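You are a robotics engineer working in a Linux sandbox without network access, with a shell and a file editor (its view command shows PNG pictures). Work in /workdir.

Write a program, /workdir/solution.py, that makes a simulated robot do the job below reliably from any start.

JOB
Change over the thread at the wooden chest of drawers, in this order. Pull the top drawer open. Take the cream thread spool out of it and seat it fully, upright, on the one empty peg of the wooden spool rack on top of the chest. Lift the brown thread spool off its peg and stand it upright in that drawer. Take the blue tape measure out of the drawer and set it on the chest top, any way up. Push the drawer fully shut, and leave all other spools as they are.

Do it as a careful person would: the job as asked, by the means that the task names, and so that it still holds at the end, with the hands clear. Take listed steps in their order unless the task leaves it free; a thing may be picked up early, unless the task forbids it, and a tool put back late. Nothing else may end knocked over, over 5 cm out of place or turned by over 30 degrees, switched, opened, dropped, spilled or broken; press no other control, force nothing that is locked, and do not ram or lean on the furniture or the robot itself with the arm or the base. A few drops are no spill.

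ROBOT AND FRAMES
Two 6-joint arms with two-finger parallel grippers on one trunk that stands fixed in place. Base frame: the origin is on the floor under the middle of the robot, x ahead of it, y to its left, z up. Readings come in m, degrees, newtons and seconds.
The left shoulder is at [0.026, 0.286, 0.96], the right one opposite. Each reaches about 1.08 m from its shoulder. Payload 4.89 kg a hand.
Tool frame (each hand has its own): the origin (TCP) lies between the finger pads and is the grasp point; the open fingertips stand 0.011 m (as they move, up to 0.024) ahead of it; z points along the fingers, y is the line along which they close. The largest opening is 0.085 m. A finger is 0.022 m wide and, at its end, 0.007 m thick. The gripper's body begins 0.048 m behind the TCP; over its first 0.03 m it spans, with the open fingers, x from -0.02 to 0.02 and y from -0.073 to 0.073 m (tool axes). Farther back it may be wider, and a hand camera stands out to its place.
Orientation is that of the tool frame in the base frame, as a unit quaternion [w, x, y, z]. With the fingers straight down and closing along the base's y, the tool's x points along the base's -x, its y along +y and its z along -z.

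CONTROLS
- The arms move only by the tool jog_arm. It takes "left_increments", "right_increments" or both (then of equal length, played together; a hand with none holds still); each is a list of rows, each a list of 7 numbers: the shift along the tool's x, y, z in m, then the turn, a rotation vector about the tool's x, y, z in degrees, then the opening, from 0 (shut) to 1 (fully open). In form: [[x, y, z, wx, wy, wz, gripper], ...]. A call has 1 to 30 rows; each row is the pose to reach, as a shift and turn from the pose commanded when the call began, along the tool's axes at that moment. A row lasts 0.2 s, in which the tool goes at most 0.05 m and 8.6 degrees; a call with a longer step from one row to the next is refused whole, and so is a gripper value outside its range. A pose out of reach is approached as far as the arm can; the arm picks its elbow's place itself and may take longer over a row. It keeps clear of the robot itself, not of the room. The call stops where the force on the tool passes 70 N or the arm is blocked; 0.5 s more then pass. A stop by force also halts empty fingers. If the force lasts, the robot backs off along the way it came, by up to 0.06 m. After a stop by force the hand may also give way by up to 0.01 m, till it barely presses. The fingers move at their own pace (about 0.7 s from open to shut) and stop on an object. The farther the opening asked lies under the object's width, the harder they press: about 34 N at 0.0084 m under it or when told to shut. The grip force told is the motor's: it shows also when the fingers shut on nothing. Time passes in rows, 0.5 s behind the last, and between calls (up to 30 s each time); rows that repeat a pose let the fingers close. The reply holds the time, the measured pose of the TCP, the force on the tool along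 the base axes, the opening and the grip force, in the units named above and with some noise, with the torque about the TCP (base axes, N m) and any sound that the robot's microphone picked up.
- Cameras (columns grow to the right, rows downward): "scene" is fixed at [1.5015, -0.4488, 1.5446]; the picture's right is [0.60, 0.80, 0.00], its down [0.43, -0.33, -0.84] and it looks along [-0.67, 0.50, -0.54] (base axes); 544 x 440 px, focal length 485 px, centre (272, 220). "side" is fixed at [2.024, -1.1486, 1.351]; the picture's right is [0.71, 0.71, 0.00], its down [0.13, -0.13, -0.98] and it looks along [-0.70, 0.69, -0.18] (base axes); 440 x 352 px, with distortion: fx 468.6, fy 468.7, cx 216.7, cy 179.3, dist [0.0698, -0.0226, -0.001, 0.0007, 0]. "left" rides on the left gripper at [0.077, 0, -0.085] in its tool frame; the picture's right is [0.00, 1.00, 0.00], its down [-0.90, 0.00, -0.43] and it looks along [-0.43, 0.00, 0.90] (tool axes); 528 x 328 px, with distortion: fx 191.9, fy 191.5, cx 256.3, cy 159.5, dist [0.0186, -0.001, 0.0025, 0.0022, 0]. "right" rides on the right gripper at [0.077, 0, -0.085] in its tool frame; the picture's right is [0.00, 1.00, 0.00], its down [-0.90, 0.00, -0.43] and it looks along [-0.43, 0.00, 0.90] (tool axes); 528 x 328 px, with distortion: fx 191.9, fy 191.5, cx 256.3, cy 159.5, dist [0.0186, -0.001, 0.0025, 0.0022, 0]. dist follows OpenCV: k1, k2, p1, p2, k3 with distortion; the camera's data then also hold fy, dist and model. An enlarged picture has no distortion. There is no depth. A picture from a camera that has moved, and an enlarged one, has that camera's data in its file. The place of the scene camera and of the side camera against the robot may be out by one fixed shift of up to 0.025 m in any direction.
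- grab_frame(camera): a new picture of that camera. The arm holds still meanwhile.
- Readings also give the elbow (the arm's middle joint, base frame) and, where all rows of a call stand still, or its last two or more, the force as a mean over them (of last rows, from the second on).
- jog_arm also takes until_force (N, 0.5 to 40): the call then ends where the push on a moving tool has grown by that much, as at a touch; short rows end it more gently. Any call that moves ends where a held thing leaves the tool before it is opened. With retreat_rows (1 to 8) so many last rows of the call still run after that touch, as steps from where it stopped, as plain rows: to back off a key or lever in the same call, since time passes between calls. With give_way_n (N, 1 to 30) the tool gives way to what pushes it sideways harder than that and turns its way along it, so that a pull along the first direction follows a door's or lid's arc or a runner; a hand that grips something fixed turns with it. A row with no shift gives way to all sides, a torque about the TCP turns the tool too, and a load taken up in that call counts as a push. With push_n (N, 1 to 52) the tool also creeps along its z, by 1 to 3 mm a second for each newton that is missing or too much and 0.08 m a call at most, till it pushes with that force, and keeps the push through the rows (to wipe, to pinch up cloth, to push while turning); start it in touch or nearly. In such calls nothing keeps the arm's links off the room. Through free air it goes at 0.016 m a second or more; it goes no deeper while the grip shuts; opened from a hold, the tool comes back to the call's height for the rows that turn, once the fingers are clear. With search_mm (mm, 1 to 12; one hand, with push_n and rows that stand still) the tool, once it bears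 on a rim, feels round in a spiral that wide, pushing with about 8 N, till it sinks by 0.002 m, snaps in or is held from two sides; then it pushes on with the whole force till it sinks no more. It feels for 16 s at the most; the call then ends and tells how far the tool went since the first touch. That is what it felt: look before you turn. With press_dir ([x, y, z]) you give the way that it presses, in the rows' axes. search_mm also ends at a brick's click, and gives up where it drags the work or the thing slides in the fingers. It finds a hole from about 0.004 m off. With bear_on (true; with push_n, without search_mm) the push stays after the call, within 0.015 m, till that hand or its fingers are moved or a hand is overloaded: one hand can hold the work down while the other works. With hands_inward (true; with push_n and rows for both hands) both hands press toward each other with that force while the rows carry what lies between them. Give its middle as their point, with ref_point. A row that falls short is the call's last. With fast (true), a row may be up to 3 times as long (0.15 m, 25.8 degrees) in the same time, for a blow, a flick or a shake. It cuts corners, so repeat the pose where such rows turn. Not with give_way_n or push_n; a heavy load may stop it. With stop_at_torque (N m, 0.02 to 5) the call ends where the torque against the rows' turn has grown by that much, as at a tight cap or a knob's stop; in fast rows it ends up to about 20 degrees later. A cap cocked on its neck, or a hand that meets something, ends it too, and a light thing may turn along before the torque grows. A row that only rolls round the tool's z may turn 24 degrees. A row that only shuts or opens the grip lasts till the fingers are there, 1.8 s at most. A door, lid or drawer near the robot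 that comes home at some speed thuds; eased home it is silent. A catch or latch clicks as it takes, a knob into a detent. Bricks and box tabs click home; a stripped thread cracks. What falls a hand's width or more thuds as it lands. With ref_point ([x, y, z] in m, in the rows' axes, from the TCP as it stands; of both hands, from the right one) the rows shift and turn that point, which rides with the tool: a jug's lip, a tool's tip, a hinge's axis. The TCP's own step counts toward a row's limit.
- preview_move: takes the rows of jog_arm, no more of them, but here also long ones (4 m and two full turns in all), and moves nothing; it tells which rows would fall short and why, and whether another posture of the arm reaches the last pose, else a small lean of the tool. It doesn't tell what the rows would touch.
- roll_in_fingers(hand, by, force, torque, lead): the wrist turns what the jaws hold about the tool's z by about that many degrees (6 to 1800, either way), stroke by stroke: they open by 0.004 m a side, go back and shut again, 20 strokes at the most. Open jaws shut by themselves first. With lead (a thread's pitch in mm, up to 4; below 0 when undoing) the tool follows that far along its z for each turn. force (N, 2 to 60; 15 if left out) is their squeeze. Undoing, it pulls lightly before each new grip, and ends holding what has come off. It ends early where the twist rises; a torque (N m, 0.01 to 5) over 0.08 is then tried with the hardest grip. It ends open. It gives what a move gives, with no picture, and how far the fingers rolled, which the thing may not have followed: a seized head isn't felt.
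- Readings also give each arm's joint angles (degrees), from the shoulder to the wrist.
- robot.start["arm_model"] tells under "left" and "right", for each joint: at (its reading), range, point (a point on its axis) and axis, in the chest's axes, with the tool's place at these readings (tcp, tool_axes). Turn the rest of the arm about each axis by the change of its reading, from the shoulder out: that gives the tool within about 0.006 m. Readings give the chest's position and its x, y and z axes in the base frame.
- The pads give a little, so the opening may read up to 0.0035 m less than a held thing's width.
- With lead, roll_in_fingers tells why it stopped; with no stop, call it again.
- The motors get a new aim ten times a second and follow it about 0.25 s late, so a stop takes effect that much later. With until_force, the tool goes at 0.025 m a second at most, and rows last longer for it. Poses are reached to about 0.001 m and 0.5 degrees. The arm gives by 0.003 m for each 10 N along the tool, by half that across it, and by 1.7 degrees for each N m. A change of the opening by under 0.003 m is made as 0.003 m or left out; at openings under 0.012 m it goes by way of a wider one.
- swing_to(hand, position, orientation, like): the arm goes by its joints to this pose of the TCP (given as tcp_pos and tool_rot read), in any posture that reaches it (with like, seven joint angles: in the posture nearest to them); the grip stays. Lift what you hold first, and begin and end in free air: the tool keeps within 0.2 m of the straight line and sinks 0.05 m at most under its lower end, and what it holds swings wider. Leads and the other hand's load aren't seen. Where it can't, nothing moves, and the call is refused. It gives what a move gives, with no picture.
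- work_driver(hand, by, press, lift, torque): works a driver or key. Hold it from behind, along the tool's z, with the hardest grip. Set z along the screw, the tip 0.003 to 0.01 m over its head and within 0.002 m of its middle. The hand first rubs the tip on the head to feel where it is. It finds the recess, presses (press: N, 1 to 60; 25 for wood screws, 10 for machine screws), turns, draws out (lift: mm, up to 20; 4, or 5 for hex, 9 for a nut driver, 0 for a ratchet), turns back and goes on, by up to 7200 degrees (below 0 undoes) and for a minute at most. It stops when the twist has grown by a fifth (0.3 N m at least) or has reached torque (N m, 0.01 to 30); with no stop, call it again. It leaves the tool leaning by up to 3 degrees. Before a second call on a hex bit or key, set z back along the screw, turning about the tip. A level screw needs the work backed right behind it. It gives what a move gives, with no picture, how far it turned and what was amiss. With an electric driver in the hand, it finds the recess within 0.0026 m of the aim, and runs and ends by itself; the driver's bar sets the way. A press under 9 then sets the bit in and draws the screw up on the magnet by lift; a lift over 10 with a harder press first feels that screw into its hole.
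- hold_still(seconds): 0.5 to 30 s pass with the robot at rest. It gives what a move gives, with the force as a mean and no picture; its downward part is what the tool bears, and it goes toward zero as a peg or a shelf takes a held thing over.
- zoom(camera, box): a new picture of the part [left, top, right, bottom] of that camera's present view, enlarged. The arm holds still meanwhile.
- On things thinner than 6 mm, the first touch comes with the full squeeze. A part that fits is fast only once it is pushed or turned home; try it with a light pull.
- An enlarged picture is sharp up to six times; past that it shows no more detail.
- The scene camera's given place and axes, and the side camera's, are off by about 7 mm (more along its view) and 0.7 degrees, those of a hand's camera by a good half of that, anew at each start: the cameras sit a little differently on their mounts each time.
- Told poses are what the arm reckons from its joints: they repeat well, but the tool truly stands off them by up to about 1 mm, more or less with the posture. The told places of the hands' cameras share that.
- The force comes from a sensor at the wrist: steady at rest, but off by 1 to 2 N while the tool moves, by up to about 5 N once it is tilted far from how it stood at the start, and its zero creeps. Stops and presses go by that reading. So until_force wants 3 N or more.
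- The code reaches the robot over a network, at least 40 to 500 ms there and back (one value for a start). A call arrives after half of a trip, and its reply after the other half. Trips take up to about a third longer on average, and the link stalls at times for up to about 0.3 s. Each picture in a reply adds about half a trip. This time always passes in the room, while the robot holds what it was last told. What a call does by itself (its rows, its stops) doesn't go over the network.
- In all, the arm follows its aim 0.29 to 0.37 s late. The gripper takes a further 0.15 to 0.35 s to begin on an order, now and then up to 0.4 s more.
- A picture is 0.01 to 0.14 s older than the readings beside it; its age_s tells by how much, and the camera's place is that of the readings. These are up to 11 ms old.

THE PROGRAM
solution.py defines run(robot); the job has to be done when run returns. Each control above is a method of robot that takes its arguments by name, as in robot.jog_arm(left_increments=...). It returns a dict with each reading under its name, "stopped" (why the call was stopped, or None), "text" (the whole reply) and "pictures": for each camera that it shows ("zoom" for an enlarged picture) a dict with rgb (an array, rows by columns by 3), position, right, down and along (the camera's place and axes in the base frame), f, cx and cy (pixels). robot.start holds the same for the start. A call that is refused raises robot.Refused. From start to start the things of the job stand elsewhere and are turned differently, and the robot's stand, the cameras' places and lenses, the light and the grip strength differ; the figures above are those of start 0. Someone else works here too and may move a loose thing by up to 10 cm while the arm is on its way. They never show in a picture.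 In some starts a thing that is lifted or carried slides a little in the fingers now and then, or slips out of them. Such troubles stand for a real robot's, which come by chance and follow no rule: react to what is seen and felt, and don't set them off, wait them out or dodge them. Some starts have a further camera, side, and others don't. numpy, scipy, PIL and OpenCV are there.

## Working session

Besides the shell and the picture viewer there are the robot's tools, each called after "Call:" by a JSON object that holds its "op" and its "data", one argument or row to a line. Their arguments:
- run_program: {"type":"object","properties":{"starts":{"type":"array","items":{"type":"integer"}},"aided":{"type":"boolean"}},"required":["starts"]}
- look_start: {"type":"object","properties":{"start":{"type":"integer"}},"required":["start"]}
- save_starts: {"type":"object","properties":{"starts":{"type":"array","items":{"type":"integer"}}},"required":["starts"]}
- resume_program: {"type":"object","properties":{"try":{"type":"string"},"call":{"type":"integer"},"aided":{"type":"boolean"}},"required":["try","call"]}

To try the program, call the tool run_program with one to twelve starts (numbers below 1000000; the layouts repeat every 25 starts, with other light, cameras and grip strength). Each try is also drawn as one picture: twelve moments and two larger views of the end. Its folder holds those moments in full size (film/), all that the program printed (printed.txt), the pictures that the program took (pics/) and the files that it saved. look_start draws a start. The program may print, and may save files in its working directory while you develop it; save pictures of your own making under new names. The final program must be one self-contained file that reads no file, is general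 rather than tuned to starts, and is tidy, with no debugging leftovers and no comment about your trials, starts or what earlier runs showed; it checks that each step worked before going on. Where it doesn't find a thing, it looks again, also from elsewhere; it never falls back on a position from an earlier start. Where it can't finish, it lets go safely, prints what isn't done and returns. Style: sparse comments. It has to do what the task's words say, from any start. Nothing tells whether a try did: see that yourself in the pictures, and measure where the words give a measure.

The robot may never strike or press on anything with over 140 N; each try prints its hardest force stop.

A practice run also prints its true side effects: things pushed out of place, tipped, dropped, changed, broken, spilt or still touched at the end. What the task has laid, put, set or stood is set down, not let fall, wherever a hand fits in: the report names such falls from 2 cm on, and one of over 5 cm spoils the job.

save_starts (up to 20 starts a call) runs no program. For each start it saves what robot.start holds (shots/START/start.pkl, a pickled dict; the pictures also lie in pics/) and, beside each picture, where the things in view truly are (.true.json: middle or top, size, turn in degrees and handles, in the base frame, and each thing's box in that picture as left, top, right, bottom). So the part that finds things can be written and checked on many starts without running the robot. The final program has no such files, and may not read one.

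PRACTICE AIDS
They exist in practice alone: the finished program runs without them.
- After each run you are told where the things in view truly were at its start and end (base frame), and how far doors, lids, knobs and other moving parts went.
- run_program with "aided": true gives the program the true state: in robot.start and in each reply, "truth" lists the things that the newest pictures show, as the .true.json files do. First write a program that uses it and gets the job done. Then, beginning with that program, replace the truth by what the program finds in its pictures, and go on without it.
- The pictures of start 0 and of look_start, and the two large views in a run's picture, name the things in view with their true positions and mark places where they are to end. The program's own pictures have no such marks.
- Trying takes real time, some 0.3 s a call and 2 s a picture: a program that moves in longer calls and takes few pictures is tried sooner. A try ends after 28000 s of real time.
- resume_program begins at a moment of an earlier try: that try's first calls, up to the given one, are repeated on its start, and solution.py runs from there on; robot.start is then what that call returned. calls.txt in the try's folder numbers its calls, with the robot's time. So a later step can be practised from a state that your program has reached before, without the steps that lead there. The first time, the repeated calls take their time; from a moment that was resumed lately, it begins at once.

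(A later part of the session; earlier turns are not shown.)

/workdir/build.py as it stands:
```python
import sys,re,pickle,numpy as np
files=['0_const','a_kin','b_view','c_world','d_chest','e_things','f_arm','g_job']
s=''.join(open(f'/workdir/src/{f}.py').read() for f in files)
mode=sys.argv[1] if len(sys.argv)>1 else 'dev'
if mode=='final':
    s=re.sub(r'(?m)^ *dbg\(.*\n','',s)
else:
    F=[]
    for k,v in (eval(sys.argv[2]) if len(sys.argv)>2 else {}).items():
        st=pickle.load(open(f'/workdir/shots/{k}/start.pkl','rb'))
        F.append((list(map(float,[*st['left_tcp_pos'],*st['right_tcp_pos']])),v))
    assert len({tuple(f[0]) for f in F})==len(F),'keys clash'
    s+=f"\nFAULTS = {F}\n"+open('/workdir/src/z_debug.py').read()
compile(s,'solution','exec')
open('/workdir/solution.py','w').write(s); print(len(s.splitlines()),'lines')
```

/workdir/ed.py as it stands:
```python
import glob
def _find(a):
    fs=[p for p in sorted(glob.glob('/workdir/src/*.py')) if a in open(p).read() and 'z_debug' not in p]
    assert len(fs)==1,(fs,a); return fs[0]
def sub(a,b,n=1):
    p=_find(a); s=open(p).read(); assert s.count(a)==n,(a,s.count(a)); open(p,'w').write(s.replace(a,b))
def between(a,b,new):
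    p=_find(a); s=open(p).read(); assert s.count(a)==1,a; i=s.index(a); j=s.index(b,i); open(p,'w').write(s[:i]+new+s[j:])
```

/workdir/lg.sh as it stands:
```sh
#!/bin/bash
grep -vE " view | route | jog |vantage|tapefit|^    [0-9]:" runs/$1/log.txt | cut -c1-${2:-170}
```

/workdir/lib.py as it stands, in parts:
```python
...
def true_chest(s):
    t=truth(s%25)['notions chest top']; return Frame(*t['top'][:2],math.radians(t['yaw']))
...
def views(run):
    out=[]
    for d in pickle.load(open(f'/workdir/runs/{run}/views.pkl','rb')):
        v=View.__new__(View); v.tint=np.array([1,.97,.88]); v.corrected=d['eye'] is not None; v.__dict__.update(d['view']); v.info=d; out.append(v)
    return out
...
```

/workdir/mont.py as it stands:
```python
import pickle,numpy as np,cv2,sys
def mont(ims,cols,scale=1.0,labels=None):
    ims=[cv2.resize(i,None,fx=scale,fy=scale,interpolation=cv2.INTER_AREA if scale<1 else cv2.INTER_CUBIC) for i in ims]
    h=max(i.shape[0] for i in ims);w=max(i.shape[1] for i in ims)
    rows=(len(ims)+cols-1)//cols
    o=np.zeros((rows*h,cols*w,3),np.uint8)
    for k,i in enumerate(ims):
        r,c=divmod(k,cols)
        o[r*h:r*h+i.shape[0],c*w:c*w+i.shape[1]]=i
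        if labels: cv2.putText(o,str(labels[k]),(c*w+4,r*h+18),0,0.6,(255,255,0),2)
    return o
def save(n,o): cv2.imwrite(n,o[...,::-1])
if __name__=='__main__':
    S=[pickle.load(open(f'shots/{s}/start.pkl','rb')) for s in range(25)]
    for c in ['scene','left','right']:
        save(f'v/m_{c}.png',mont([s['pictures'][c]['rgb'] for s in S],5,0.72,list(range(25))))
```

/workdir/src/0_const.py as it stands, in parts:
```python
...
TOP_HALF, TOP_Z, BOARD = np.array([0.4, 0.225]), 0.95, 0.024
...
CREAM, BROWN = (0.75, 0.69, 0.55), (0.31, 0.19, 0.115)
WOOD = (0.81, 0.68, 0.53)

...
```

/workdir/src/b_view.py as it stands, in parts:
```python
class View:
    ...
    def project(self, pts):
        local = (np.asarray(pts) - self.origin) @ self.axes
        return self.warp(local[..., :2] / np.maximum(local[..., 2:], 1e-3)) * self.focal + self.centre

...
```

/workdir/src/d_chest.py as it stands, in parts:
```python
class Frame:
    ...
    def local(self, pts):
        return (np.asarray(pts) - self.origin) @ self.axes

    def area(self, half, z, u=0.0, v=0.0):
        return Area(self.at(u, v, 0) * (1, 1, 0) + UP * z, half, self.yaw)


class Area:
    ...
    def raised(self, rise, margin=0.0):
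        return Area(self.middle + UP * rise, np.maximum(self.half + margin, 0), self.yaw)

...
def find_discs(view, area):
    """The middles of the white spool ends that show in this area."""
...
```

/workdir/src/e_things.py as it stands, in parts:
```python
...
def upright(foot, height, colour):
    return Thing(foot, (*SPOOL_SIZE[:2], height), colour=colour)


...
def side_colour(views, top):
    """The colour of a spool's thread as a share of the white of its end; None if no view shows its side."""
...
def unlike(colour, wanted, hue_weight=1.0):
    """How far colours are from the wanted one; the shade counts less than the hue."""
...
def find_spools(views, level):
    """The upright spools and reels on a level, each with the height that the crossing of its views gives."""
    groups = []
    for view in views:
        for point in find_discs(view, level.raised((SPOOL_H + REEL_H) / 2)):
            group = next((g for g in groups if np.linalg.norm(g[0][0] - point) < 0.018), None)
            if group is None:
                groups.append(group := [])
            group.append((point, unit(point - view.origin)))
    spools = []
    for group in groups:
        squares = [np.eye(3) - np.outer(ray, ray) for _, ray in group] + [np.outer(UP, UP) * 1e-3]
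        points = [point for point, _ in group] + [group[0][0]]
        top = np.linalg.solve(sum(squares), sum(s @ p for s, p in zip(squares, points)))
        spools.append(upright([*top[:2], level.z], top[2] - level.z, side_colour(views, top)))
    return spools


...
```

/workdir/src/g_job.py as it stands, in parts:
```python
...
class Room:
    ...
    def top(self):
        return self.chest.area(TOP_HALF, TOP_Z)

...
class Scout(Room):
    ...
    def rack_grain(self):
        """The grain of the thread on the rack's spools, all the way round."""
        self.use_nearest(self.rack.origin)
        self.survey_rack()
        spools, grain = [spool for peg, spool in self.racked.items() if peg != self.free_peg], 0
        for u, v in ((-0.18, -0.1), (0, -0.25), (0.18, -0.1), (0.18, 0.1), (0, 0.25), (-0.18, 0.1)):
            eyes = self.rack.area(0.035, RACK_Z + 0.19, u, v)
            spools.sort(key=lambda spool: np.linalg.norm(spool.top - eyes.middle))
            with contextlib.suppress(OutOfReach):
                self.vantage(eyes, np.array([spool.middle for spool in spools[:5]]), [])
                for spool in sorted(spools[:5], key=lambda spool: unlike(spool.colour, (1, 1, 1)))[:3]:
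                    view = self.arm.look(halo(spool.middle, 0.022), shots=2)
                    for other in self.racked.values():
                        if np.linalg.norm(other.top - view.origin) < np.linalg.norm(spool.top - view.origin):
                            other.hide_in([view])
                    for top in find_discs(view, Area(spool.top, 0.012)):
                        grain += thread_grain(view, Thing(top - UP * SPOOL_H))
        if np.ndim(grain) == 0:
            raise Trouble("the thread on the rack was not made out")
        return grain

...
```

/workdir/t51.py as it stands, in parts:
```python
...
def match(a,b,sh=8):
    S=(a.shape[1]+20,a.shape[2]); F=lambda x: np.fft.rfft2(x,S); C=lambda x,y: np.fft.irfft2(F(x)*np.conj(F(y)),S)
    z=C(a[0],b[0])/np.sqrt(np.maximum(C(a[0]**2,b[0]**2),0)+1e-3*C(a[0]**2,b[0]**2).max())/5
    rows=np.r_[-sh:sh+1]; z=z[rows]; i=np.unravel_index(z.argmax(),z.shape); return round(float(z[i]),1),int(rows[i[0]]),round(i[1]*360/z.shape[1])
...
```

Call:
{"op": "run_program", "data": {
  "starts": [13,6,2,5,11,9]
}}

```text
start 13: the program ran to its end; ended at 732 s after 318 calls; force stops 0; side effects: spool cream tipped; picture: runs/036_start13/film.png
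truly, at the start (base frame, m): top notions chest drawer middle [1.0, 0.228, 0.81], slid to 0.0 (shut 0.0, open 0.343); free peg top [0.727, 0.106, 0.962], turned 0.0 degrees; thread spool middle [0.773, 0.314, 0.989], turned 0.0 degrees; notions chest top top [1.0, 0.295, 0.95], turned 0.0 degrees
truly, at the end (base frame, m): top notions chest drawer middle [1.0, -0.115, 0.81], slid to 0.343 (shut 0.0, open 0.343); thread spool middle [0.848, 0.116, 0.963], turned -30.0 degrees; free peg top [0.727, 0.106, 0.962], turned 0.0 degrees; thread spool middle [0.773, 0.314, 0.989], turned 0.0 degrees; top notions chest drawer inside top [1.0, -0.054, 0.769], turned 0.0 degrees; tape measure middle [0.682, -0.012, 0.803], turned -87.0 degrees; notions chest top top [1.0, 0.295, 0.95], turned 0.0 degrees
truly, parts that move: top notions chest drawer slides from 0 (shut) to 343 (open) mm: 0 at the start, 0 to 343 on the way, 343 at the end; second notions chest drawer slides from 0 (shut) to 343 (open) mm: 0 at the start, 0 to 0 on the way, 0 at the end
seat cream: injected flip
seat cream: there is no place to look from
seat cream: there is no place to look from
seat cream: there is no place to look from
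seat cream: it is out of the hands' reach
seat cream: there is no place to look from
Not done: seat the cream spool; stand the brown spool in the drawer; set the tape measure on the top; put right what a fall may have upset in the drawer; shut the drawer

start 6: the program ran to its end; ended at 553 s after 235 calls; force stops 0; side effects: none; picture: runs/036_start6/film.png
truly, at the start (base frame, m): top notions chest drawer middle [0.797, 0.051, 0.81], slid to 0.0 (shut 0.0, open 0.343); free peg top [0.904, 0.33, 0.962], turned -135.0 degrees; thread spool middle [1.019, 0.151, 0.989], turned -135.0 degrees; notions chest top top [0.845, 0.004, 0.95], turned -135.0 degrees; measuring jug middle [0.704, -0.138, 1.022], turned -135.0 degrees
truly, at the end (base frame, m): top notions chest drawer middle [0.797, 0.051, 0.81], slid to -0.0 (shut 0.0, open 0.343); thread spool middle [0.904, 0.33, 0.989], turned 28.0 degrees; free peg top [0.904, 0.33, 0.962], turned -135.0 degrees; thread spool middle [0.821, -0.06, 0.796], turned 105.0 degrees; tape measure middle [0.834, 0.225, 0.966], turned 104.0 degrees; notions chest top top [0.845, 0.004, 0.95], turned -135.0 degrees; measuring jug middle [0.704, -0.138, 1.022], turned -135.0 degrees
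truly, parts that move: top notions chest drawer slides from 0 (shut) to 343 (open) mm: 0 at the start, 0 to 343 on the way, -0 at the end; second notions chest drawer slides from 0 (shut) to 343 (open) mm: 0 at the start, 0 to 0 on the way, 0 at the end
seat cream: injected flip
lay out tape: the left arm was stopped: stopped in row 8 (left hand): the held thing left the tool; the commanded pose is now the measured one
Done.

start 2: the program ran to its end; ended at 761 s after 285 calls; force stops 0; side effects: none; picture: runs/036_start2/film.png
truly, at the start (base frame, m): top notions chest drawer middle [0.797, 0.051, 0.81], slid to 0.0 (shut 0.0, open 0.343); free peg top [0.904, 0.33, 0.962], turned -135.0 degrees; thread spool middle [1.019, 0.151, 0.989], turned -135.0 degrees; notions chest top top [0.845, 0.004, 0.95], turned -135.0 degrees; measuring jug middle [0.704, -0.138, 1.022], turned -135.0 degrees
truly, at the end (base frame, m): top notions chest drawer middle [0.797, 0.051, 0.81], slid to 0.0 (shut 0.0, open 0.343); thread spool middle [0.906, 0.329, 0.989], turned -112.0 degrees; free peg top [0.905, 0.33, 0.962], turned -135.0 degrees; thread spool middle [0.807, -0.071, 0.796], turned 105.0 degrees; tape measure middle [0.834, 0.226, 0.983], turned 29.0 degrees; notions chest top top [0.845, 0.004, 0.95], turned -135.0 degrees; measuring jug middle [0.704, -0.138, 1.022], turned -135.0 degrees
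truly, parts that move: top notions chest drawer slides from 0 (shut) to 343 (open) mm: 0 at the start, 0 to 343 on the way, 0 at the end; second notions chest drawer slides from 0 (shut) to 343 (open) mm: 0 at the start, 0 to 0 on the way, 0 at the end
seat cream: injected flip
Done.

start 5: the program ran to its end; ended at 854 s after 385 calls; force stops 0; side effects: spool brown tipped; picture: runs/036_start5/film.png
truly, at the start (base frame, m): top notions chest drawer middle [1.0, 0.228, 0.81], slid to 0.0 (shut 0.0, open 0.343); free peg top [0.727, 0.106, 0.962], turned 0.0 degrees; thread spool middle [0.773, 0.314, 0.989], turned 0.0 degrees; notions chest top top [1.0, 0.295, 0.95], turned 0.0 degrees; thread spool middle [0.727, 0.262, 0.989], turned 0.0 degrees; thread spool middle [0.727, 0.314, 0.989], turned 0.0 degrees; thread spool middle [0.727, 0.21, 0.989], turned 0.0 degrees; thread spool middle [0.727, 0.158, 0.989], turned 0.0 degrees; thread spool middle [0.773, 0.262, 0.989], turned 0.0 degrees; thread spool middle [0.773, 0.21, 0.989], turned 0.0 degrees; spool rack middle [0.75, 0.21, 0.975], turned 0.0 degrees; thread spool middle [0.773, 0.158, 0.989], turned 0.0 degrees; thread spool middle [0.773, 0.106, 0.989], turned 0.0 degrees
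truly, at the end (base frame, m): top notions chest drawer middle [1.0, -0.115, 0.81], slid to 0.343 (shut 0.0, open 0.343); thread spool middle [0.728, 0.105, 0.989], turned -103.0 degrees; free peg top [0.727, 0.106, 0.962], turned 0.0 degrees; thread spool middle [0.973, 0.048, 0.783], turned -54.0 degrees; top notions chest drawer inside top [1.0, -0.054, 0.769], turned 0.0 degrees; tape measure middle [0.723, -0.095, 0.803], turned -15.0 degrees; notions chest top top [1.0, 0.295, 0.95], turned 0.0 degrees; thread spool middle [0.727, 0.262, 0.989], turned 0.0 degrees; thread spool middle [0.727, 0.314, 0.989], turned 0.0 degrees; thread spool middle [0.727, 0.21, 0.989], turned 0.0 degrees; thread spool middle [0.727, 0.158, 0.989], turned 0.0 degrees; thread spool middle [0.773, 0.262, 0.989], turned 0.0 degrees; thread spool middle [0.773, 0.21, 0.989], turned 0.0 degrees; spool rack middle [0.75, 0.21, 0.975], turned 0.0 degrees; thread spool middle [0.773, 0.158, 0.989], turned -7.0 degrees; thread spool middle [0.773, 0.106, 0.989], turned 0.0 degrees
truly, parts that move: top notions chest drawer slides from 0 (shut) to 343 (open) mm: 0 at the start, 0 to 343 on the way, 343 at the end; second notions chest drawer slides from 0 (shut) to 343 (open) mm: 0 at the start, 0 to 0 on the way, 0 at the end
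stow brown: the right arm was stopped: stopped in row 8 (right hand): the held thing left the tool; the commanded pose is now the measured one
stow brown: the right arm was stopped: stopped in row 8 (right hand): the held thing left the tool; the commanded pose is now the measured one
stow brown: it is no longer where it was
stow brown: the right arm was stopped: stopped in row 19 (right hand): the held thing left the tool; the commanded pose is now the measured one
stow brown: it is out of the hands' reach
stow brown: it is out of the hands' reach
Not done: stand the brown spool in the drawer; set the tape measure on the top; put right what a fall may have upset in the drawer; shut the drawer

start 11: the program ran to its end; ended at 653 s after 247 calls; force stops 0; side effects: none; picture: runs/036_start11/film.png
truly, at the start (base frame, m): top notions chest drawer middle [1.0, 0.228, 0.81], slid to 0.0 (shut 0.0, open 0.343); free peg top [0.727, 0.106, 0.962], turned 0.0 degrees; thread spool middle [0.773, 0.314, 0.989], turned 0.0 degrees; notions chest top top [1.0, 0.295, 0.95], turned 0.0 degrees; thread spool middle [0.727, 0.158, 0.989], turned 0.0 degrees; thread spool middle [0.727, 0.21, 0.989], turned 0.0 degrees; thread spool middle [0.727, 0.262, 0.989], turned 0.0 degrees; thread spool middle [0.727, 0.314, 0.989], turned 0.0 degrees; thread spool middle [0.773, 0.158, 0.989], turned 0.0 degrees; thread spool middle [0.773, 0.21, 0.989], turned 0.0 degrees; thread spool middle [0.773, 0.106, 0.989], turned 0.0 degrees; spool rack middle [0.75, 0.21, 0.975], turned 0.0 degrees; thread spool middle [0.773, 0.262, 0.989], turned 0.0 degrees
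truly, at the end (base frame, m): top notions chest drawer middle [1.0, 0.228, 0.81], slid to -0.0 (shut 0.0, open 0.343); thread spool middle [0.727, 0.106, 0.989], turned -57.0 degrees; free peg top [0.727, 0.106, 0.962], turned 0.0 degrees; thread spool middle [0.798, 0.362, 0.796], turned -82.0 degrees; tape measure middle [0.879, 0.118, 0.983], turned -135.0 degrees; notions chest top top [1.0, 0.295, 0.95], turned 0.0 degrees; thread spool middle [0.727, 0.158, 0.989], turned 0.0 degrees; thread spool middle [0.727, 0.21, 0.989], turned 0.0 degrees; thread spool middle [0.727, 0.262, 0.989], turned 0.0 degrees; thread spool middle [0.727, 0.314, 0.989], turned 0.0 degrees; thread spool middle [0.773, 0.158, 0.989], turned 0.0 degrees; thread spool middle [0.773, 0.21, 0.989], turned 0.0 degrees; thread spool middle [0.773, 0.106, 0.989], turned 0.0 degrees; spool rack middle [0.75, 0.21, 0.975], turned 0.0 degrees; thread spool middle [0.773, 0.262, 0.989], turned 0.0 degrees
truly, parts that move: top notions chest drawer slides from 0 (shut) to 343 (open) mm: 0 at the start, 0 to 343 on the way, -0 at the end; second notions chest drawer slides from 0 (shut) to 343 (open) mm: 0 at the start, 0 to 0 on the way, 0 at the end
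stow brown: it is out of the hands' reach
stow brown: something in the drawer has been moved
Done.

start 9: the program ran to its end; ended at 506 s after 203 calls; force stops 0; side effects: none; picture: runs/036_start9/film.png
truly, at the start (base frame, m): top notions chest drawer middle [0.797, 0.051, 0.81], slid to 0.0 (shut 0.0, open 0.343); free peg top [0.904, 0.33, 0.962], turned -135.0 degrees; thread spool middle [1.019, 0.151, 0.989], turned -135.0 degrees; notions chest top top [0.845, 0.004, 0.95], turned -135.0 degrees; measuring jug middle [0.704, -0.138, 1.022], turned -135.0 degrees
truly, at the end (base frame, m): top notions chest drawer middle [0.797, 0.051, 0.81], slid to 0.0 (shut 0.0, open 0.343); thread spool middle [0.904, 0.33, 0.989], turned 137.0 degrees; free peg top [0.904, 0.33, 0.962], turned -135.0 degrees; thread spool middle [0.807, -0.072, 0.796], turned 105.0 degrees; tape measure middle [0.791, 0.185, 0.983], turned -150.0 degrees; notions chest top top [0.845, 0.004, 0.95], turned -135.0 degrees; measuring jug middle [0.704, -0.138, 1.022], turned -135.0 degrees
truly, parts that move: top notions chest drawer slides from 0 (shut) to 343 (open) mm: 0 at the start, 0 to 343 on the way, 0 at the end; second notions chest drawer slides from 0 (shut) to 343 (open) mm: 0 at the start, 0 to 0 on the way, 0 at the end
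seat cream: injected flip
Done.
```

```bash
cd /workdir; echo == 13; ./lg.sh 036_start13 170 | sed -n '/INJECTED/,$p' | grep -vE "^    T|hidden|calibrated|survey|knob" | head -40; echo == 5; ./lg.sh 036_start5 170 | sed -n '/seated/,$p' | grep -vE "^    T|hidden|calibrated|rack F|survey|knob|lyingfit" | cut -c1-150 | head -70
```

```text
== 13
[77 203 336] INJECTED flip T([0.8517 0.115  0.95  ],h0.0290,yaw330.1,c[0.75 0.69 0.55])
[77 203 336] TROUBLE injected flip 
[85 218 360] rack F(0.7497,0.2097,-0.02) [0.7165 0.767  0.7325] 
[96 239 400] lyingfit [ 0.6447 -0.0682  2.9104] [ 0.0751 -0.0213  0.313   0.5027]
[151 318 524] TROUBLE there is no place to look from 
[157 329 540] rack F(0.7499,0.2099,-0.08) [0.6972 0.7439 0.6955] 
[168 353 584] lyingfit [ 0.7001 -0.0706  0.2703] [-0.002   0.0435  0.0047  0.4652]
[185 405 656] TROUBLE there is no place to look from 
[192 424 686] rack F(0.7496,0.2098,-0.00) [0.7528 0.8016 0.7621] 
[202 446 726] lyingfit [ 0.7929 -0.2431  1.5714] [0.1929 0.2418 0.0047 0.1691]
[216 486 784] TROUBLE there is no place to look from 
[224 506 819] rack F(0.7496,0.2104,-0.04) [0.7359 0.7901 0.7473] 
[235 531 865] lyingfit [ 0.8238 -0.2428  1.5884] [0.1392 0.3717 0.0085 0.2207]
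[258 592 950] ends T([1.1597 0.3211 0.95  ],h0.0540,c[0.75 0.69 0.55]) None 0
[263 596 958] ends T([1.1597 0.3211 0.95  ],h0.0540,c[0.75 0.69 0.55]) None 0
[270 611 980] ends T([1.1597 0.3211 0.95  ],h0.0540,c[0.75 0.69 0.55]) None 0
[275 615 988] ends T([1.1597 0.3211 0.95  ],h0.0540,c[0.75 0.69 0.55]) None 0
[280 618 996] ends T([1.1597 0.3211 0.95  ],h0.0540,c[0.75 0.69 0.55]) None 0
[280 618 997] TROUBLE it is out of the hands' reach 
[288 639 1027] rack F(0.7497,0.2101,0.01) [0.7262 0.7728 0.7325] 
[299 664 1070] lyingfit [ 0.8222 -0.2437  1.4521] [ 0.1911  0.2835 -0.0159  0.2017]
[316 721 1153] TROUBLE there is no place to look from 
== 5
[75 167 291] seated [ 0.0004 -0.0007  0.    ]
[75 167 295] plan -10.9801 left -15 [0.0052 0.     0.0313] [ 0.212  -0.1485 -0.9659] False
[79 181 310] again T([0.7739 0.3143 0.962 ],h0.0540,c[0.28 0.19 0.12]) T([0.7732 0.3145 0.962 ],h0.0540,c[0.28 0.19 0.12])
[82 187 318] gripped 0.0288 [-0.5  0.  -0.2] [-0.0002 -0.0001 -0.0001]
[83 190 323] bring [-0.24   -0.2705  0.769 ] -2.3192 [-0.183   0.183  -0.9659]
[88 204 347] lowered [ 0.0003 -0.0002  0.0007] [ 0.9 -0.3  1.8]
[91 208 353] placed T([0.7597 0.0254 0.769 ],h0.0540,c[0.28 0.19 0.12]) T([0.7592 0.0253 0.769 ],h0.0540,c[0.28 0.19 0.12])
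[91 208 355] plan -13.7142 right 40 [0.     0.     0.0165] [-0.4922  0.587  -0.6428] False
[95 223 372] again T([0.7592 0.0253 0.769 ],h0.0540,c[0.28 0.19 0.12]) T([0.7594 0.0249 0.769 ],h0.0540,c[0.28 0.19 0.12])
[99 230 381] gripped 0.0275 [1.2 1.3 1.2] [-0.0004  0.     -0.0003]
[100 233 385] bring [-0.2855 -0.283   0.769 ] -5.9726 [-0.5567  0.3214 -0.766 ]
[102 239 394] TROUBLE the right arm was stopped: stopped in row 8 (right hand): the held thing left the tool; the commanded pose is now the measured o
[175 339 567] ends T([0.7932 0.0437 0.769 ],h0.0290,yaw20.5,c[0.31 0.19 0.12]) T([0.7935 0.0457 0.769 ],h0.0290,yaw20.0,c[0.31 0.19 0.12]) -11.8020
[175 339 577] plan -29.9545 right -30 [0.     0.     0.0165] [-0.2905  0.407  -0.866 ] False
[179 359 600] again T([0.7932 0.0437 0.769 ],h0.0290,yaw200.5,c[0.31 0.19 0.12]) T([0.7932 0.0439 0.769 ],h0.0290,yaw202.6,c[0.31 0.19 0.12])
[183 367 610] gripped 0.0272 [0.8 1.4 1.6] [-0.0004 -0.0003  0.001 ]
[184 370 618] bring [-0.2855 -0.283   0.769 ] -9.1157 [-0.433  0.25  -0.866]
[188 380 636] lowered [ 0.0009 -0.      0.0005] [-0.1  0.9  1.6]
[191 384 644] placed T([0.7142 0.0129 0.769 ],h0.0290,yaw-120.0,c[0.31 0.19 0.12]) T([0.7134 0.0134 0.769 ],h0.0290,yaw237.7,c[0.31 0.19 0.12])
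[197 395 664] ends T([0.7134 0.0134 0.769 ],h0.0290,yaw237.7,c[0.31 0.19 0.12]) T([0.7132 0.0145 0.769 ],h0.0290,yaw238.0,c[0.31 0.19 0.12]) 9.9057
[197 395 665] plan -12.3975 right 65 [-0.0063  0.      0.0205] [-0.3573  0.2257 -0.9063] False
[201 409 684] again T([0.7134 0.0134 0.769 ],h0.0290,yaw237.7,c[0.31 0.19 0.12]) T([0.714  0.0142 0.769 ],h0.0290,yaw243.5,c[0.31 0.19 0.12])
[205 416 693] gripped 0.0268 [0.3 1.1 0.5] [-0.0006  0.0003  0.    ]
[206 418 699] bring [-0.34  -0.115  0.95 ] -1.7838 [ 0.4532  0.7849 -0.4226]
[208 428 716] TROUBLE the right arm was stopped: stopped in row 8 (right hand): the held thing left the tool; the commanded pose is now the measured o
[248 503 850] ends T([0.8271 0.1556 0.95  ],h0.0290,yaw13.4,c[0.31 0.19 0.12]) T([0.8277 0.1554 0.95  ],h0.0290,yaw12.5,c[0.31 0.19 0.12]) -8.1345
[248 503 862] plan -16.9207 left 0 [0.     0.     0.0165] [ 0.  0. -1.] False
[251 523 884] again T([0.8271 0.1556 0.95  ],h0.0290,yaw193.4,c[0.31 0.19 0.12]) T([0.8294 0.1555 0.95  ],h0.0290,yaw191.5,c[0.31 0.19 0.12])
[254 530 893] gripped 0.0592 [0.3 0.2 3.1] [-0.0002  0.0002  0.0006]
[255 532 901] bring [-0.17   0.115  0.95 ] -9.6706 [ 0.  0. -1.]
[258 544 918] lowered [ 0.0003 -0.0001  0.0001] [0.6 0.  1.5]
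[261 548 924] placed T([0.8296 0.4109 0.95  ],h0.0290,yaw-525.0,c[0.31 0.19 0.12]) T([0.8286 0.4109 0.95  ],h0.0290,yaw212.0,c[0.31 0.19 0.12])
[267 554 936] ends T([0.8286 0.4109 0.95  ],h0.0290,yaw212.0,c[0.31 0.19 0.12]) T([0.8285 0.4096 0.95  ],h0.0290,yaw209.5,c[0.31 0.19 0.12]) 10.3095
[267 554 937] plan -12.2907 left 65 [-0.0063  0.      0.0205] [-0.2239  0.3585 -0.9063] False
[271 566 953] again T([0.8286 0.4109 0.95  ],h0.0290,yaw212.0,c[0.31 0.19 0.12]) T([0.8301 0.4108 0.95  ],h0.0290,yaw212.7,c[0.31 0.19 0.12])
[274 572 961] gripped 0.0272 [1.3 0.2 1.7] [ 0.0003 -0.0003  0.0003]
[275 575 965] bring [-0.34  -0.165  0.95 ] -1.8034 [ 0.6409 -0.6409 -0.4226]
[278 586 985] lowered [ 0.     -0.0001  0.002 ] [-2.4  1.2 -0.9]
[281 590 992] placed T([0.6597 0.1309 0.95  ],h0.0540,c[0.31 0.19 0.12]) T([0.662  0.1286 0.95  ],h0.0540,c[0.31 0.19 0.12])
[281 590 1002] plan -2.8547 right 10 [-0.0024  0.      0.0188] [ 0.1736 -0.0001 -0.9848] False
[286 615 1029] again T([0.662  0.1286 0.95  ],h0.0540,c[0.31 0.19 0.12]) None
[286 615 1029] TROUBLE it is no longer where it was 
[323 685 1150] ends T([0.6576 0.1811 0.95  ],h0.0540,c[0.31 0.19 0.12]) T([0.6572 0.1799 0.95  ],h0.0540,c[0.31 0.19 0.12]) 7.1902
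[323 685 1160] plan -3.3915 right 25 [-0.0059  0.      0.0177] [ 0.2718  0.3237 -0.9063] False
[327 708 1184] again T([0.6576 0.1811 0.95  ],h0.0540,c[0.31 0.19 0.12]) T([0.6578 0.1797 0.95  ],h0.0540,c[0.31 0.19 0.12])
[330 714 1192] gripped 0.0275 [0.9 1.4 1.4] [-0.0002 -0.0005 -0.0003]
[331 716 1196] bring [-0.18   -0.3155  0.769 ] 1.9516 [ 0.1094  0.4082 -0.9063]
[332 721 1206] TROUBLE the right arm was stopped: stopped in row 19 (right hand): the held thing left the tool; the commanded pose is now the measured
[358 768 1292] ends T([0.9733 0.0472 0.769 ],h0.0290,yaw126.6,c[0.31 0.19 0.12]) T([0.9724 0.0488 0.769 ],h0.0290,yaw123.0,c[0.31 0.19 0.12]) 10.6033
[358 768 1303] TROUBLE it is out of the hands' reach 
[384 835 1416] ends T([0.9731 0.0469 0.769 ],h0.0290,yaw126.2,c[0.31 0.19 0.12]) T([0.9734 0.0487 0.769 ],h0.0290,yaw127.6,c[0.31 0.19 0.12]) 9.7294
[384 835 1428] TROUBLE it is out of the hands' reach 
```

```bash
cd /workdir; grep -A4 "survey" runs/036_start13/log.txt | grep -B1 -E "T\(\[[0-9. -]* 0.95" | cut -c1-120 | head -20; cat > t81.py <<'EOF'
from lib import *
V=views('036_start13'); top=true_chest(13).area(TOP_HALF,TOP_Z); ims=[];L=[]
for i,v in enumerate(V):
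    if v.focal[0]>200 and v.origin[2]>1.3 and i>15:
        for p in find_discs(v,top.raised(0.0485)):
            if true_chest(13).local(p)[0]>-0.15:
                im=v.rgb.astype(np.uint8).copy(); cv2.circle(im,v.project(p).astype(int).tolist(),14,(255,0,0),1); ims.append(im); L.append(f'{i} {p.round(3)}')
print(L)
save('v/a.png',mont(ims[:4],2,1.2,L))
EOF
python3 t81.py
```

```text
[108 278 447] survey 
    T([1.2121 0.1579 0.95  ],h0.0485,c[1. 1. 1.])
    T([1.2395 0.1578 0.95  ],h0.0486,c[0.99 0.99 0.99])
    T([1.2393 0.1348 0.95  ],h0.0485,c[0.99 0.99 0.98])
    T([1.1603 0.298  0.95  ],h0.0485,c[1.01 1.02 1.02])
--
[185 405 656] survey 
    T([1.2157 0.134  0.95  ],h0.0485,c[0.97 0.97 0.97])
    T([1.218 0.157 0.95 ],h0.0485,c[1.01 1.02 1.03])
    T([1.2394 0.1591 0.95  ],h0.0485,c[0.99 0.99 0.99])
    T([1.1599 0.3221 0.95  ],h0.0485,c[0.99 0.99 1.  ])
--
[216 486 784] survey 
    T([1.2116 0.1588 0.95  ],h0.0485,c[1.04 1.05 1.07])
    T([1.2591 0.1584 0.95  ],h0.0485,c[1.02 1.02 1.04])
--
[253 586 939] survey 
    T([1.2192 0.1577 0.95  ],h0.0485,c[1.03 1.03 1.05])
    T([1.2388 0.158  0.95  ],h0.0485,c[1.04 1.05 1.06])
    T([1.1597 0.3211 0.95  ],h0.0485,c[0.99 0.99 0.97])
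[]Traceback (most recent call last):
  File "/workdir/t81.py", line 9, in <module>
    save('v/a.png',mont(ims[:4],2,1.2,L))
                   ~~~~^^^^^^^^^^^^^^^^^
  File "/workdir/mont.py", line 4, in mont
    h=max(i.shape[0] for i in ims);w=max(i.shape[1] for i in ims)
ValueError: max() iterable argument is empty
```

View /workdir/v/a.png

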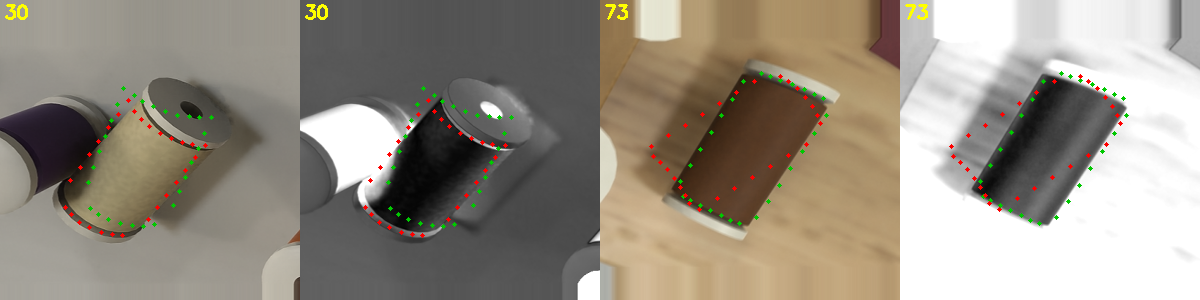

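```bash
cd /workdir; cat > t82.py <<'EOF'
from lib import *
import re
rows=[]
for f in sorted(glob.glob('runs/0[23]*/log.txt')):
    for l in open(f):
        m=re.match(r'    T\(\[([^\]]*)\],h([\d.]+),c\[([^\]]*)\]\)',l)
        if m: rows.append((f.split('/')[1],np.array(m[1].split(),float),float(m[2]),np.array(m[3].split(),float)))
print(len(rows))
w=np.array([unlike(r[3],(1,1,1)) for r in rows]); c=np.array([unlike(r[3],CREAM) for r in rows]); h=np.array([r[2] for r in rows])
print('whiteish:',[(rows[i][0],rows[i][1][2],round(w[i],2),h[i]) for i in np.flatnonzero(w<0.2)])
k=(c<0.36)&(h>0.0475)&(w>=0.2)
print('cream n',k.sum(),'min white',np.sort(w[k])[:5],'max cream',np.sort(c[k])[-12:])
print([(rows[i][0],rows[i][1],rows[i][2],rows[i][3]) for i in np.flatnonzero(k&(c>0.25))])
print('single',[(rows[i][0],rows[i][1].round(2).tolist(),rows[i][3].tolist()) for i in np.flatnonzero((np.abs(h-0.0485)<0.0002)&(w>=0.2))])
EOF
python3 t82.py | sed 's/np.float64//g' | cut -c1-2500
```

```text
1078
whiteish: [('021_start30', (0.95), (0.0), (0.043)), ('021_start30', (0.95), (0.01), (0.043)), ('021_start30', (0.95), (0.01), (0.043)), ('022_start26', (0.95), (0.01), (0.0485)), ('029_start118', (0.769), (0.19), (0.0542)), ('032_start168', (0.769), (0.19), (0.0552)), ('036_start13', (0.95), (0.0), (0.0485)), ('036_start13', (0.95), (0.0), (0.0486)), ('036_start13', (0.95), (0.01), (0.0485)), ('036_start13', (0.95), (0.01), (0.0485)), ('036_start13', (0.95), (0.01), (0.0485)), ('036_start13', (0.95), (0.02), (0.0485)), ('036_start13', (0.95), (0.0), (0.0485)), ('036_start13', (0.95), (0.01), (0.0485)), ('036_start13', (0.95), (0.03), (0.0485)), ('036_start13', (0.95), (0.02), (0.0485)), ('036_start13', (0.95), (0.02), (0.0485)), ('036_start13', (0.95), (0.03), (0.0485)), ('036_start13',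 (0.95), (0.02), (0.0485)), ('036_start13', (0.95), (0.01), (0.0486)), ('036_start13', (0.95), (0.0), (0.0485)), ('036_start13', (0.95), (0.01), (0.0485)), ('036_start13', (0.95), (0.01), (0.0485)), ('036_start13', (0.95), (0.0), (0.0485)), ('036_start13', (0.95), (0.01), (0.0485)), ('036_start5', (0.769), (0.05), (0.0485)), ('036_start5', (0.769), (0.08), (0.0498)), ('036_start5', (0.769), (0.07), (0.0485))]
cream n 135 min white [0.2051 0.2391 0.2395 0.2422 0.2422] max cream [0.2227 0.2266 0.2869 0.316  0.3198 0.3289 0.3295 0.3295 0.333  0.3544 0.3555 0.3561]
[('020_start25', array([ 0.6519, -0.1605,  0.769 ]), 0.0547, array([0.38, 0.3 , 0.25])), ('020_start30', array([ 1.1795, -0.1044,  0.769 ]), 0.0611, array([0.57, 0.37, 0.43])), ('021_start30', array([ 1.1785, -0.1046,  0.769 ]), 0.0613, array([0.58, 0.37, 0.44])), ('021_start30', array([ 1.1752, -0.1042,  0.769 ]), 0.0614, array([0.56, 0.36, 0.42])), ('021_start33', array([ 1.1964, -0.1045,  0.769 ]), 0.0485, array([0.55, 0.35, 0.4 ])), ('029_start126', array([0.4242, 0.148 , 0.769 ]), 0.0485, array([0.65, 0.43, 0.5 ])), ('032_start161', array([ 0.7591, -0.0206,  0.769 ]), 0.0542, array([0.43, 0.33, 0.24])), ('033_start161', array([ 0.755 , -0.0191,  0.769 ]), 0.0535, array([0.39, 0.31, 0.24])), ('034_start3', array([0.4243, 0.1468, 0.769 ]), 0.0487, array([0.64, 0.4 , 0.47])), ('036_start13', array([ 1.1956, -0.1036,  0.769 ]), 0.0479, array([0.58, 0.37, 0.44]))]
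single [('021_start33', [1.2, -0.1, 0.77], [0.55, 0.35, 0.4]), ('022_start26', [0.82, 0.26, 0.95], [0.33, 0.22, 0.15]), ('025_start116', [0.62, 0.45, 0.77], [0.66, 0.61, 0.49]), ('029_start126', [0.42, 0.15, 0.77], [0.65, 0.43, 0.5]), ('030_start136', [0.83, -0.19, 0.77], [0.53, 0.5, 0.4]), ('032_start166', [0.62, 0.45, 0.77], [0.64, 0.59, 0.47]), ('034_start3', [0.42, 0.15, 0.77], [0.64, 0.4, 0.47])]
```

```bash
cd /workdir; cat > e21.py <<'EOF'
from ed import *
sub('''        spools.append(upright([*top[:2], level.z], top[2] - level.z, side_colour(views, top)))
    return spools
''','''        spools.append(upright([*top[:2], level.z], top[2] - level.z, side_colour(views, top)))
    return [spool for spool in spools if unlike(spool.colour, WHITE) > 0.12]
''')
sub('unlike(spool.colour, (1, 1, 1))','unlike(spool.colour, WHITE)')
sub('WOOD = (0.81, 0.68, 0.53)','WOOD, WHITE = (0.81, 0.68, 0.53), (1.0, 1.0, 1.0)')
EOF
python3 e21.py; python3 build.py dev "{13:[('flip','cream','lie',(-0.15,-0.18,0.95))],18:[('flip','cream','lie',(-0.35,-0.17,0.95))],19:[('flip','brown','head',(-0.1,-0.3,0.769))],21:[('flip','cream','head',None)],10:[('cream',-0.17,-0.17,0.99)],23:[('cream',-0.33,-0.12,0.99)]}"
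```

```text
1931 lines
```

Call:
{"op": "run_program", "data": {
  "starts": [13,18,19,21,10,23]
}}

```text
start 13: the program ran to its end; ended at 666 s after 253 calls; force stops 0; side effects: none; picture: runs/037_start13/film.png
truly, at the start (base frame, m): top notions chest drawer middle [1.0, 0.228, 0.81], slid to 0.0 (shut 0.0, open 0.343); free peg top [0.727, 0.106, 0.962], turned 0.0 degrees; thread spool middle [0.773, 0.314, 0.989], turned 0.0 degrees; notions chest top top [1.0, 0.295, 0.95], turned 0.0 degrees
truly, at the end (base frame, m): top notions chest drawer middle [1.0, 0.228, 0.81], slid to -0.0 (shut 0.0, open 0.343); thread spool middle [0.727, 0.105, 0.989], turned -42.0 degrees; free peg top [0.727, 0.106, 0.962], turned 0.0 degrees; thread spool middle [0.701, 0.223, 0.796], turned -161.0 degrees; tape measure middle [0.66, 0.23, 0.983], turned 105.0 degrees; notions chest top top [1.0, 0.295, 0.95], turned 0.0 degrees
truly, parts that move: top notions chest drawer slides from 0 (shut) to 343 (open) mm: 0 at the start, 0 to 343 on the way, -0 at the end; second notions chest drawer slides from 0 (shut) to 343 (open) mm: 0 at the start, 0 to 0 on the way, 0 at the end
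seat cream: injected flip
Done.

start 18: the program ran to its end; ended at 709 s after 291 calls; force stops 0; side effects: none; picture: runs/037_start18/film.png
truly, at the start (base frame, m): top notions chest drawer middle [0.9, 0.228, 0.81], slid to 0.0 (shut 0.0, open 0.343); free peg top [0.627, 0.106, 0.962], turned 0.0 degrees; thread spool middle [0.673, 0.314, 0.989], turned 0.0 degrees; notions chest top top [0.9, 0.295, 0.95], turned 0.0 degrees; thread spool middle [0.627, 0.158, 0.989], turned 0.0 degrees; thread spool middle [0.627, 0.21, 0.989], turned 0.0 degrees; thread spool middle [0.627, 0.262, 0.989], turned 0.0 degrees; thread spool middle [0.627, 0.314, 0.989], turned 0.0 degrees; thread spool middle [0.673, 0.158, 0.989], turned 0.0 degrees; thread spool middle [0.673, 0.21, 0.989], turned 0.0 degrees
truly, at the end (base frame, m): top notions chest drawer middle [0.9, 0.228, 0.81], slid to -0.0 (shut 0.0, open 0.343); thread spool middle [0.627, 0.105, 0.989], turned 42.0 degrees; free peg top [0.627, 0.106, 0.962], turned 0.0 degrees; thread spool middle [0.639, 0.223, 0.796], turned -79.0 degrees; tape measure middle [0.56, 0.129, 0.983], turned -180.0 degrees; notions chest top top [0.9, 0.295, 0.95], turned 0.0 degrees; thread spool middle [0.627, 0.158, 0.989], turned 0.0 degrees; thread spool middle [0.627, 0.21, 0.989], turned 0.0 degrees; thread spool middle [0.627, 0.262, 0.989], turned 0.0 degrees; thread spool middle [0.627, 0.314, 0.989], turned 0.0 degrees; thread spool middle [0.673, 0.158, 0.989], turned 0.0 degrees; thread spool middle [0.673, 0.21, 0.989], turned 0.0 degrees
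truly, parts that move: top notions chest drawer slides from 0 (shut) to 343 (open) mm: 0 at the start, 0 to 343 on the way, -0 at the end; second notions chest drawer slides from 0 (shut) to 343 (open) mm: 0 at the start, 0 to 0 on the way, 0 at the end
seat cream: the right arm was stopped: stopped in row 8 (right hand): the held thing left the tool; the commanded pose is now the measured one
seat cream: the right arm was stopped: stopped in row 7 (right hand): the held thing left the tool; the commanded pose is now the measured one
Done.

start 19: the program ran to its end; ended at 707 s after 283 calls; force stops 0; side effects: none; picture: runs/037_start19/film.png
truly, at the start (base frame, m): top notions chest drawer middle [0.9, 0.228, 0.81], slid to 0.0 (shut 0.0, open 0.343); free peg top [0.627, 0.106, 0.962], turned 0.0 degrees; thread spool middle [0.673, 0.314, 0.989], turned 0.0 degrees; notions chest top top [0.9, 0.295, 0.95], turned 0.0 degrees; thread spool middle [0.627, 0.21, 0.989], turned 0.0 degrees; thread spool middle [0.627, 0.262, 0.989], turned 0.0 degrees; thread spool middle [0.627, 0.158, 0.989], turned 0.0 degrees; thread spool middle [0.627, 0.314, 0.989], turned 0.0 degrees; thread spool middle [0.673, 0.21, 0.989], turned 0.0 degrees; thread spool middle [0.673, 0.262, 0.989], turned 0.0 degrees; thread spool middle [0.673, 0.106, 0.989], turned 0.0 degrees; thread spool middle [0.673, 0.158, 0.989], turned 0.0 degrees; spool rack middle [0.65, 0.21, 0.975], turned 0.0 degrees
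truly, at the end (base frame, m): top notions chest drawer middle [0.9, 0.228, 0.81], slid to -0.0 (shut 0.0, open 0.343); thread spool middle [0.627, 0.107, 0.989], turned -64.0 degrees; free peg top [0.627, 0.106, 0.962], turned 0.0 degrees; thread spool middle [0.601, 0.342, 0.796], turned -82.0 degrees; tape measure middle [0.79, 0.119, 0.983], turned -180.0 degrees; notions chest top top [0.9, 0.295, 0.95], turned 0.0 degrees; thread spool middle [0.627, 0.21, 0.989], turned 0.0 degrees; thread spool middle [0.627, 0.262, 0.989], turned 0.0 degrees; thread spool middle [0.627, 0.158, 0.989], turned 0.0 degrees; thread spool middle [0.627, 0.314, 0.989], turned 0.0 degrees; thread spool middle [0.673, 0.21, 0.989], turned 0.0 degrees; thread spool middle [0.673, 0.262, 0.989], turned 0.0 degrees; thread spool middle [0.673, 0.106, 0.989], turned 0.0 degrees; thread spool middle [0.673, 0.158, 0.989], turned 0.0 degrees; spool rack middle [0.65, 0.21, 0.975], turned 0.0 degrees
truly, parts that move: top notions chest drawer slides from 0 (shut) to 343 (open) mm: 0 at the start, 0 to 343 on the way, -0 at the end; second notions chest drawer slides from 0 (shut) to 343 (open) mm: 0 at the start, 0 to 0 on the way, 0 at the end
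stow brown: the right arm was stopped: stopped in row 14 (right hand): the held thing left the tool; the commanded pose is now the measured one
stow brown: the right arm was stopped: stopped in row 15 (right hand): the held thing left the tool; the commanded pose is now the measured one
stow brown: the right arm was stopped: stopped in row 7 (right hand): the held thing left the tool; the commanded pose is now the measured one
Done.

start 21: the program ran to its end; ended at 1399 s after 563 calls; force stops 0; side effects: none; picture: runs/037_start21/film.png
truly, at the start (base frame, m): top notions chest drawer middle [0.9, 0.228, 0.81], slid to 0.0 (shut 0.0, open 0.343); free peg top [0.627, 0.106, 0.962], turned 0.0 degrees; thread spool middle [0.673, 0.314, 0.989], turned 0.0 degrees; notions chest top top [0.9, 0.295, 0.95], turned 0.0 degrees; thread spool middle [0.627, 0.262, 0.989], turned 0.0 degrees; thread spool middle [0.627, 0.21, 0.989], turned 0.0 degrees; thread spool middle [0.627, 0.314, 0.989], turned 0.0 degrees; thread spool middle [0.627, 0.158, 0.989], turned 0.0 degrees; thread spool middle [0.673, 0.262, 0.989], turned 0.0 degrees; thread spool middle [0.673, 0.21, 0.989], turned 0.0 degrees; thread spool middle [0.673, 0.158, 0.989], turned 0.0 degrees; spool rack middle [0.65, 0.21, 0.975], turned 0.0 degrees; thread spool middle [0.673, 0.106, 0.989], turned 0.0 degrees
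truly, at the end (base frame, m): top notions chest drawer middle [0.9, 0.228, 0.81], slid to 0.0 (shut 0.0, open 0.343); thread spool middle [0.629, 0.107, 0.989], turned -96.0 degrees; free peg top [0.629, 0.106, 0.962], turned 0.0 degrees; thread spool middle [0.603, 0.324, 0.796], turned -83.0 degrees; tape measure middle [0.563, 0.131, 0.966], turned -180.0 degrees; notions chest top top [0.9, 0.295, 0.95], turned 0.0 degrees; thread spool middle [0.628, 0.262, 0.989], turned 0.0 degrees; thread spool middle [0.628, 0.21, 0.989], turned 0.0 degrees; thread spool middle [0.628, 0.314, 0.989], turned 0.0 degrees; thread spool middle [0.628, 0.158, 0.989], turned 0.0 degrees; thread spool middle [0.674, 0.262, 0.989], turned 0.0 degrees; thread spool middle [0.674, 0.21, 0.989], turned 0.0 degrees; thread spool middle [0.674, 0.158, 0.989], turned 0.0 degrees; spool rack middle [0.651, 0.21, 0.975], turned 0.0 degrees; thread spool middle [0.674, 0.106, 0.989], turned 0.0 degrees
truly, parts that move: top notions chest drawer slides from 0 (shut) to 343 (open) mm: 0 at the start, 0 to 343 on the way, 0 at the end; second notions chest drawer slides from 0 (shut) to 343 (open) mm: 0 at the start, 0 to 0 on the way, 0 at the end
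seat cream: injected flip
seat cream: it is no longer where it was
seat cream: the left arm was stopped: stopped in row 5 (left hand): the held thing left the tool; the commanded pose is now the measured one
stow brown: the left arm was stopped: stopped in row 14 (left hand): the held thing left the tool; the commanded pose is now the measured one
stow brown: the right arm was stopped: stopped in row 7 (right hand): the held thing left the tool; the commanded pose is now the measured one
lay out tape: the right arm was stopped: stopped in row 11 (right hand): the held thing left the tool; the commanded pose is now the measured one
lay out tape: it did not come to rest where it should
lay out tape: the right arm was stopped: stopped in row 12 (right hand): the held thing left the tool; the commanded pose is now the measured one
Done.

start 10: the program ran to its end; ended at 415 s after 173 calls; force stops 0; side effects: none; picture: runs/037_start10/film.png
truly, at the start (base frame, m): top notions chest drawer middle [0.797, 0.051, 0.81], slid to 0.0 (shut 0.0, open 0.343); free peg top [0.904, 0.33, 0.962], turned -135.0 degrees; thread spool middle [1.019, 0.151, 0.989], turned -135.0 degrees; notions chest top top [0.845, 0.004, 0.95], turned -135.0 degrees; measuring jug middle [0.704, -0.138, 1.022], turned -135.0 degrees
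truly, at the end (base frame, m): top notions chest drawer middle [0.797, 0.051, 0.81], slid to 0.0 (shut 0.0, open 0.343); thread spool middle [0.904, 0.33, 0.989], turned 132.0 degrees; free peg top [0.904, 0.33, 0.962], turned -135.0 degrees; thread spool middle [0.736, -0.144, 0.796], turned 105.0 degrees; tape measure middle [0.833, 0.226, 0.983], turned -165.0 degrees; notions chest top top [0.845, 0.004, 0.95], turned -135.0 degrees; measuring jug middle [0.704, -0.138, 1.022], turned -135.0 degrees
truly, parts that move: top notions chest drawer slides from 0 (shut) to 343 (open) mm: 0 at the start, 0 to 343 on the way, 0 at the end; second notions chest drawer slides from 0 (shut) to 343 (open) mm: 0 at the start, 0 to 0 on the way, 0 at the end
seat cream: injected drop
Done.

start 23: the program ran to its end; ended at 663 s after 212 calls; force stops 0; side effects: spool cream tipped; spool cream was dropped, not set down; picture: runs/037_start23/film.png
truly, at the start (base frame, m): top notions chest drawer middle [0.9, 0.228, 0.81], slid to 0.0 (shut 0.0, open 0.343); free peg top [0.627, 0.106, 0.962], turned 0.0 degrees; thread spool middle [0.673, 0.314, 0.989], turned 0.0 degrees; notions chest top top [0.9, 0.295, 0.95], turned 0.0 degrees; thread spool middle [0.627, 0.158, 0.989], turned 0.0 degrees; thread spool middle [0.627, 0.21, 0.989], turned 0.0 degrees; thread spool middle [0.627, 0.262, 0.989], turned 0.0 degrees; thread spool middle [0.627, 0.314, 0.989], turned 0.0 degrees
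truly, at the end (base frame, m): top notions chest drawer middle [0.9, -0.115, 0.81], slid to 0.343 (shut 0.0, open 0.343); thread spool middle [0.182, 0.101, 0.059], turned -3.0 degrees; free peg top [0.627, 0.106, 0.962], turned 0.0 degrees; thread spool middle [0.673, 0.314, 0.989], turned 0.0 degrees; top notions chest drawer inside top [0.9, -0.054, 0.769], turned 0.0 degrees; tape measure middle [0.606, -0.02, 0.803], turned 0.0 degrees; notions chest top top [0.9, 0.295, 0.95], turned 0.0 degrees; thread spool middle [0.627, 0.158, 0.989], turned 0.0 degrees; thread spool middle [0.627, 0.21, 0.989], turned 0.0 degrees; thread spool middle [0.627, 0.262, 0.989], turned 0.0 degrees; thread spool middle [0.627, 0.314, 0.989], turned 0.0 degrees
truly, parts that move: top notions chest drawer slides from 0 (shut) to 343 (open) mm: 0 at the start, 0 to 343 on the way, 343 at the end; second notions chest drawer slides from 0 (shut) to 343 (open) mm: 0 at the start, 0 to 0 on the way, 0 at the end
seat cream: injected drop
seat cream: the spool was not found
seat cream: the spool was not found
seat cream: the spool was not found
seat cream: the spool was not found
seat cream: the spool was not found
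Not done: seat the cream spool; stand the brown spool in the drawer; set the tape measure on the top; put right what a fall may have upset in the drawer; shut the drawer
```

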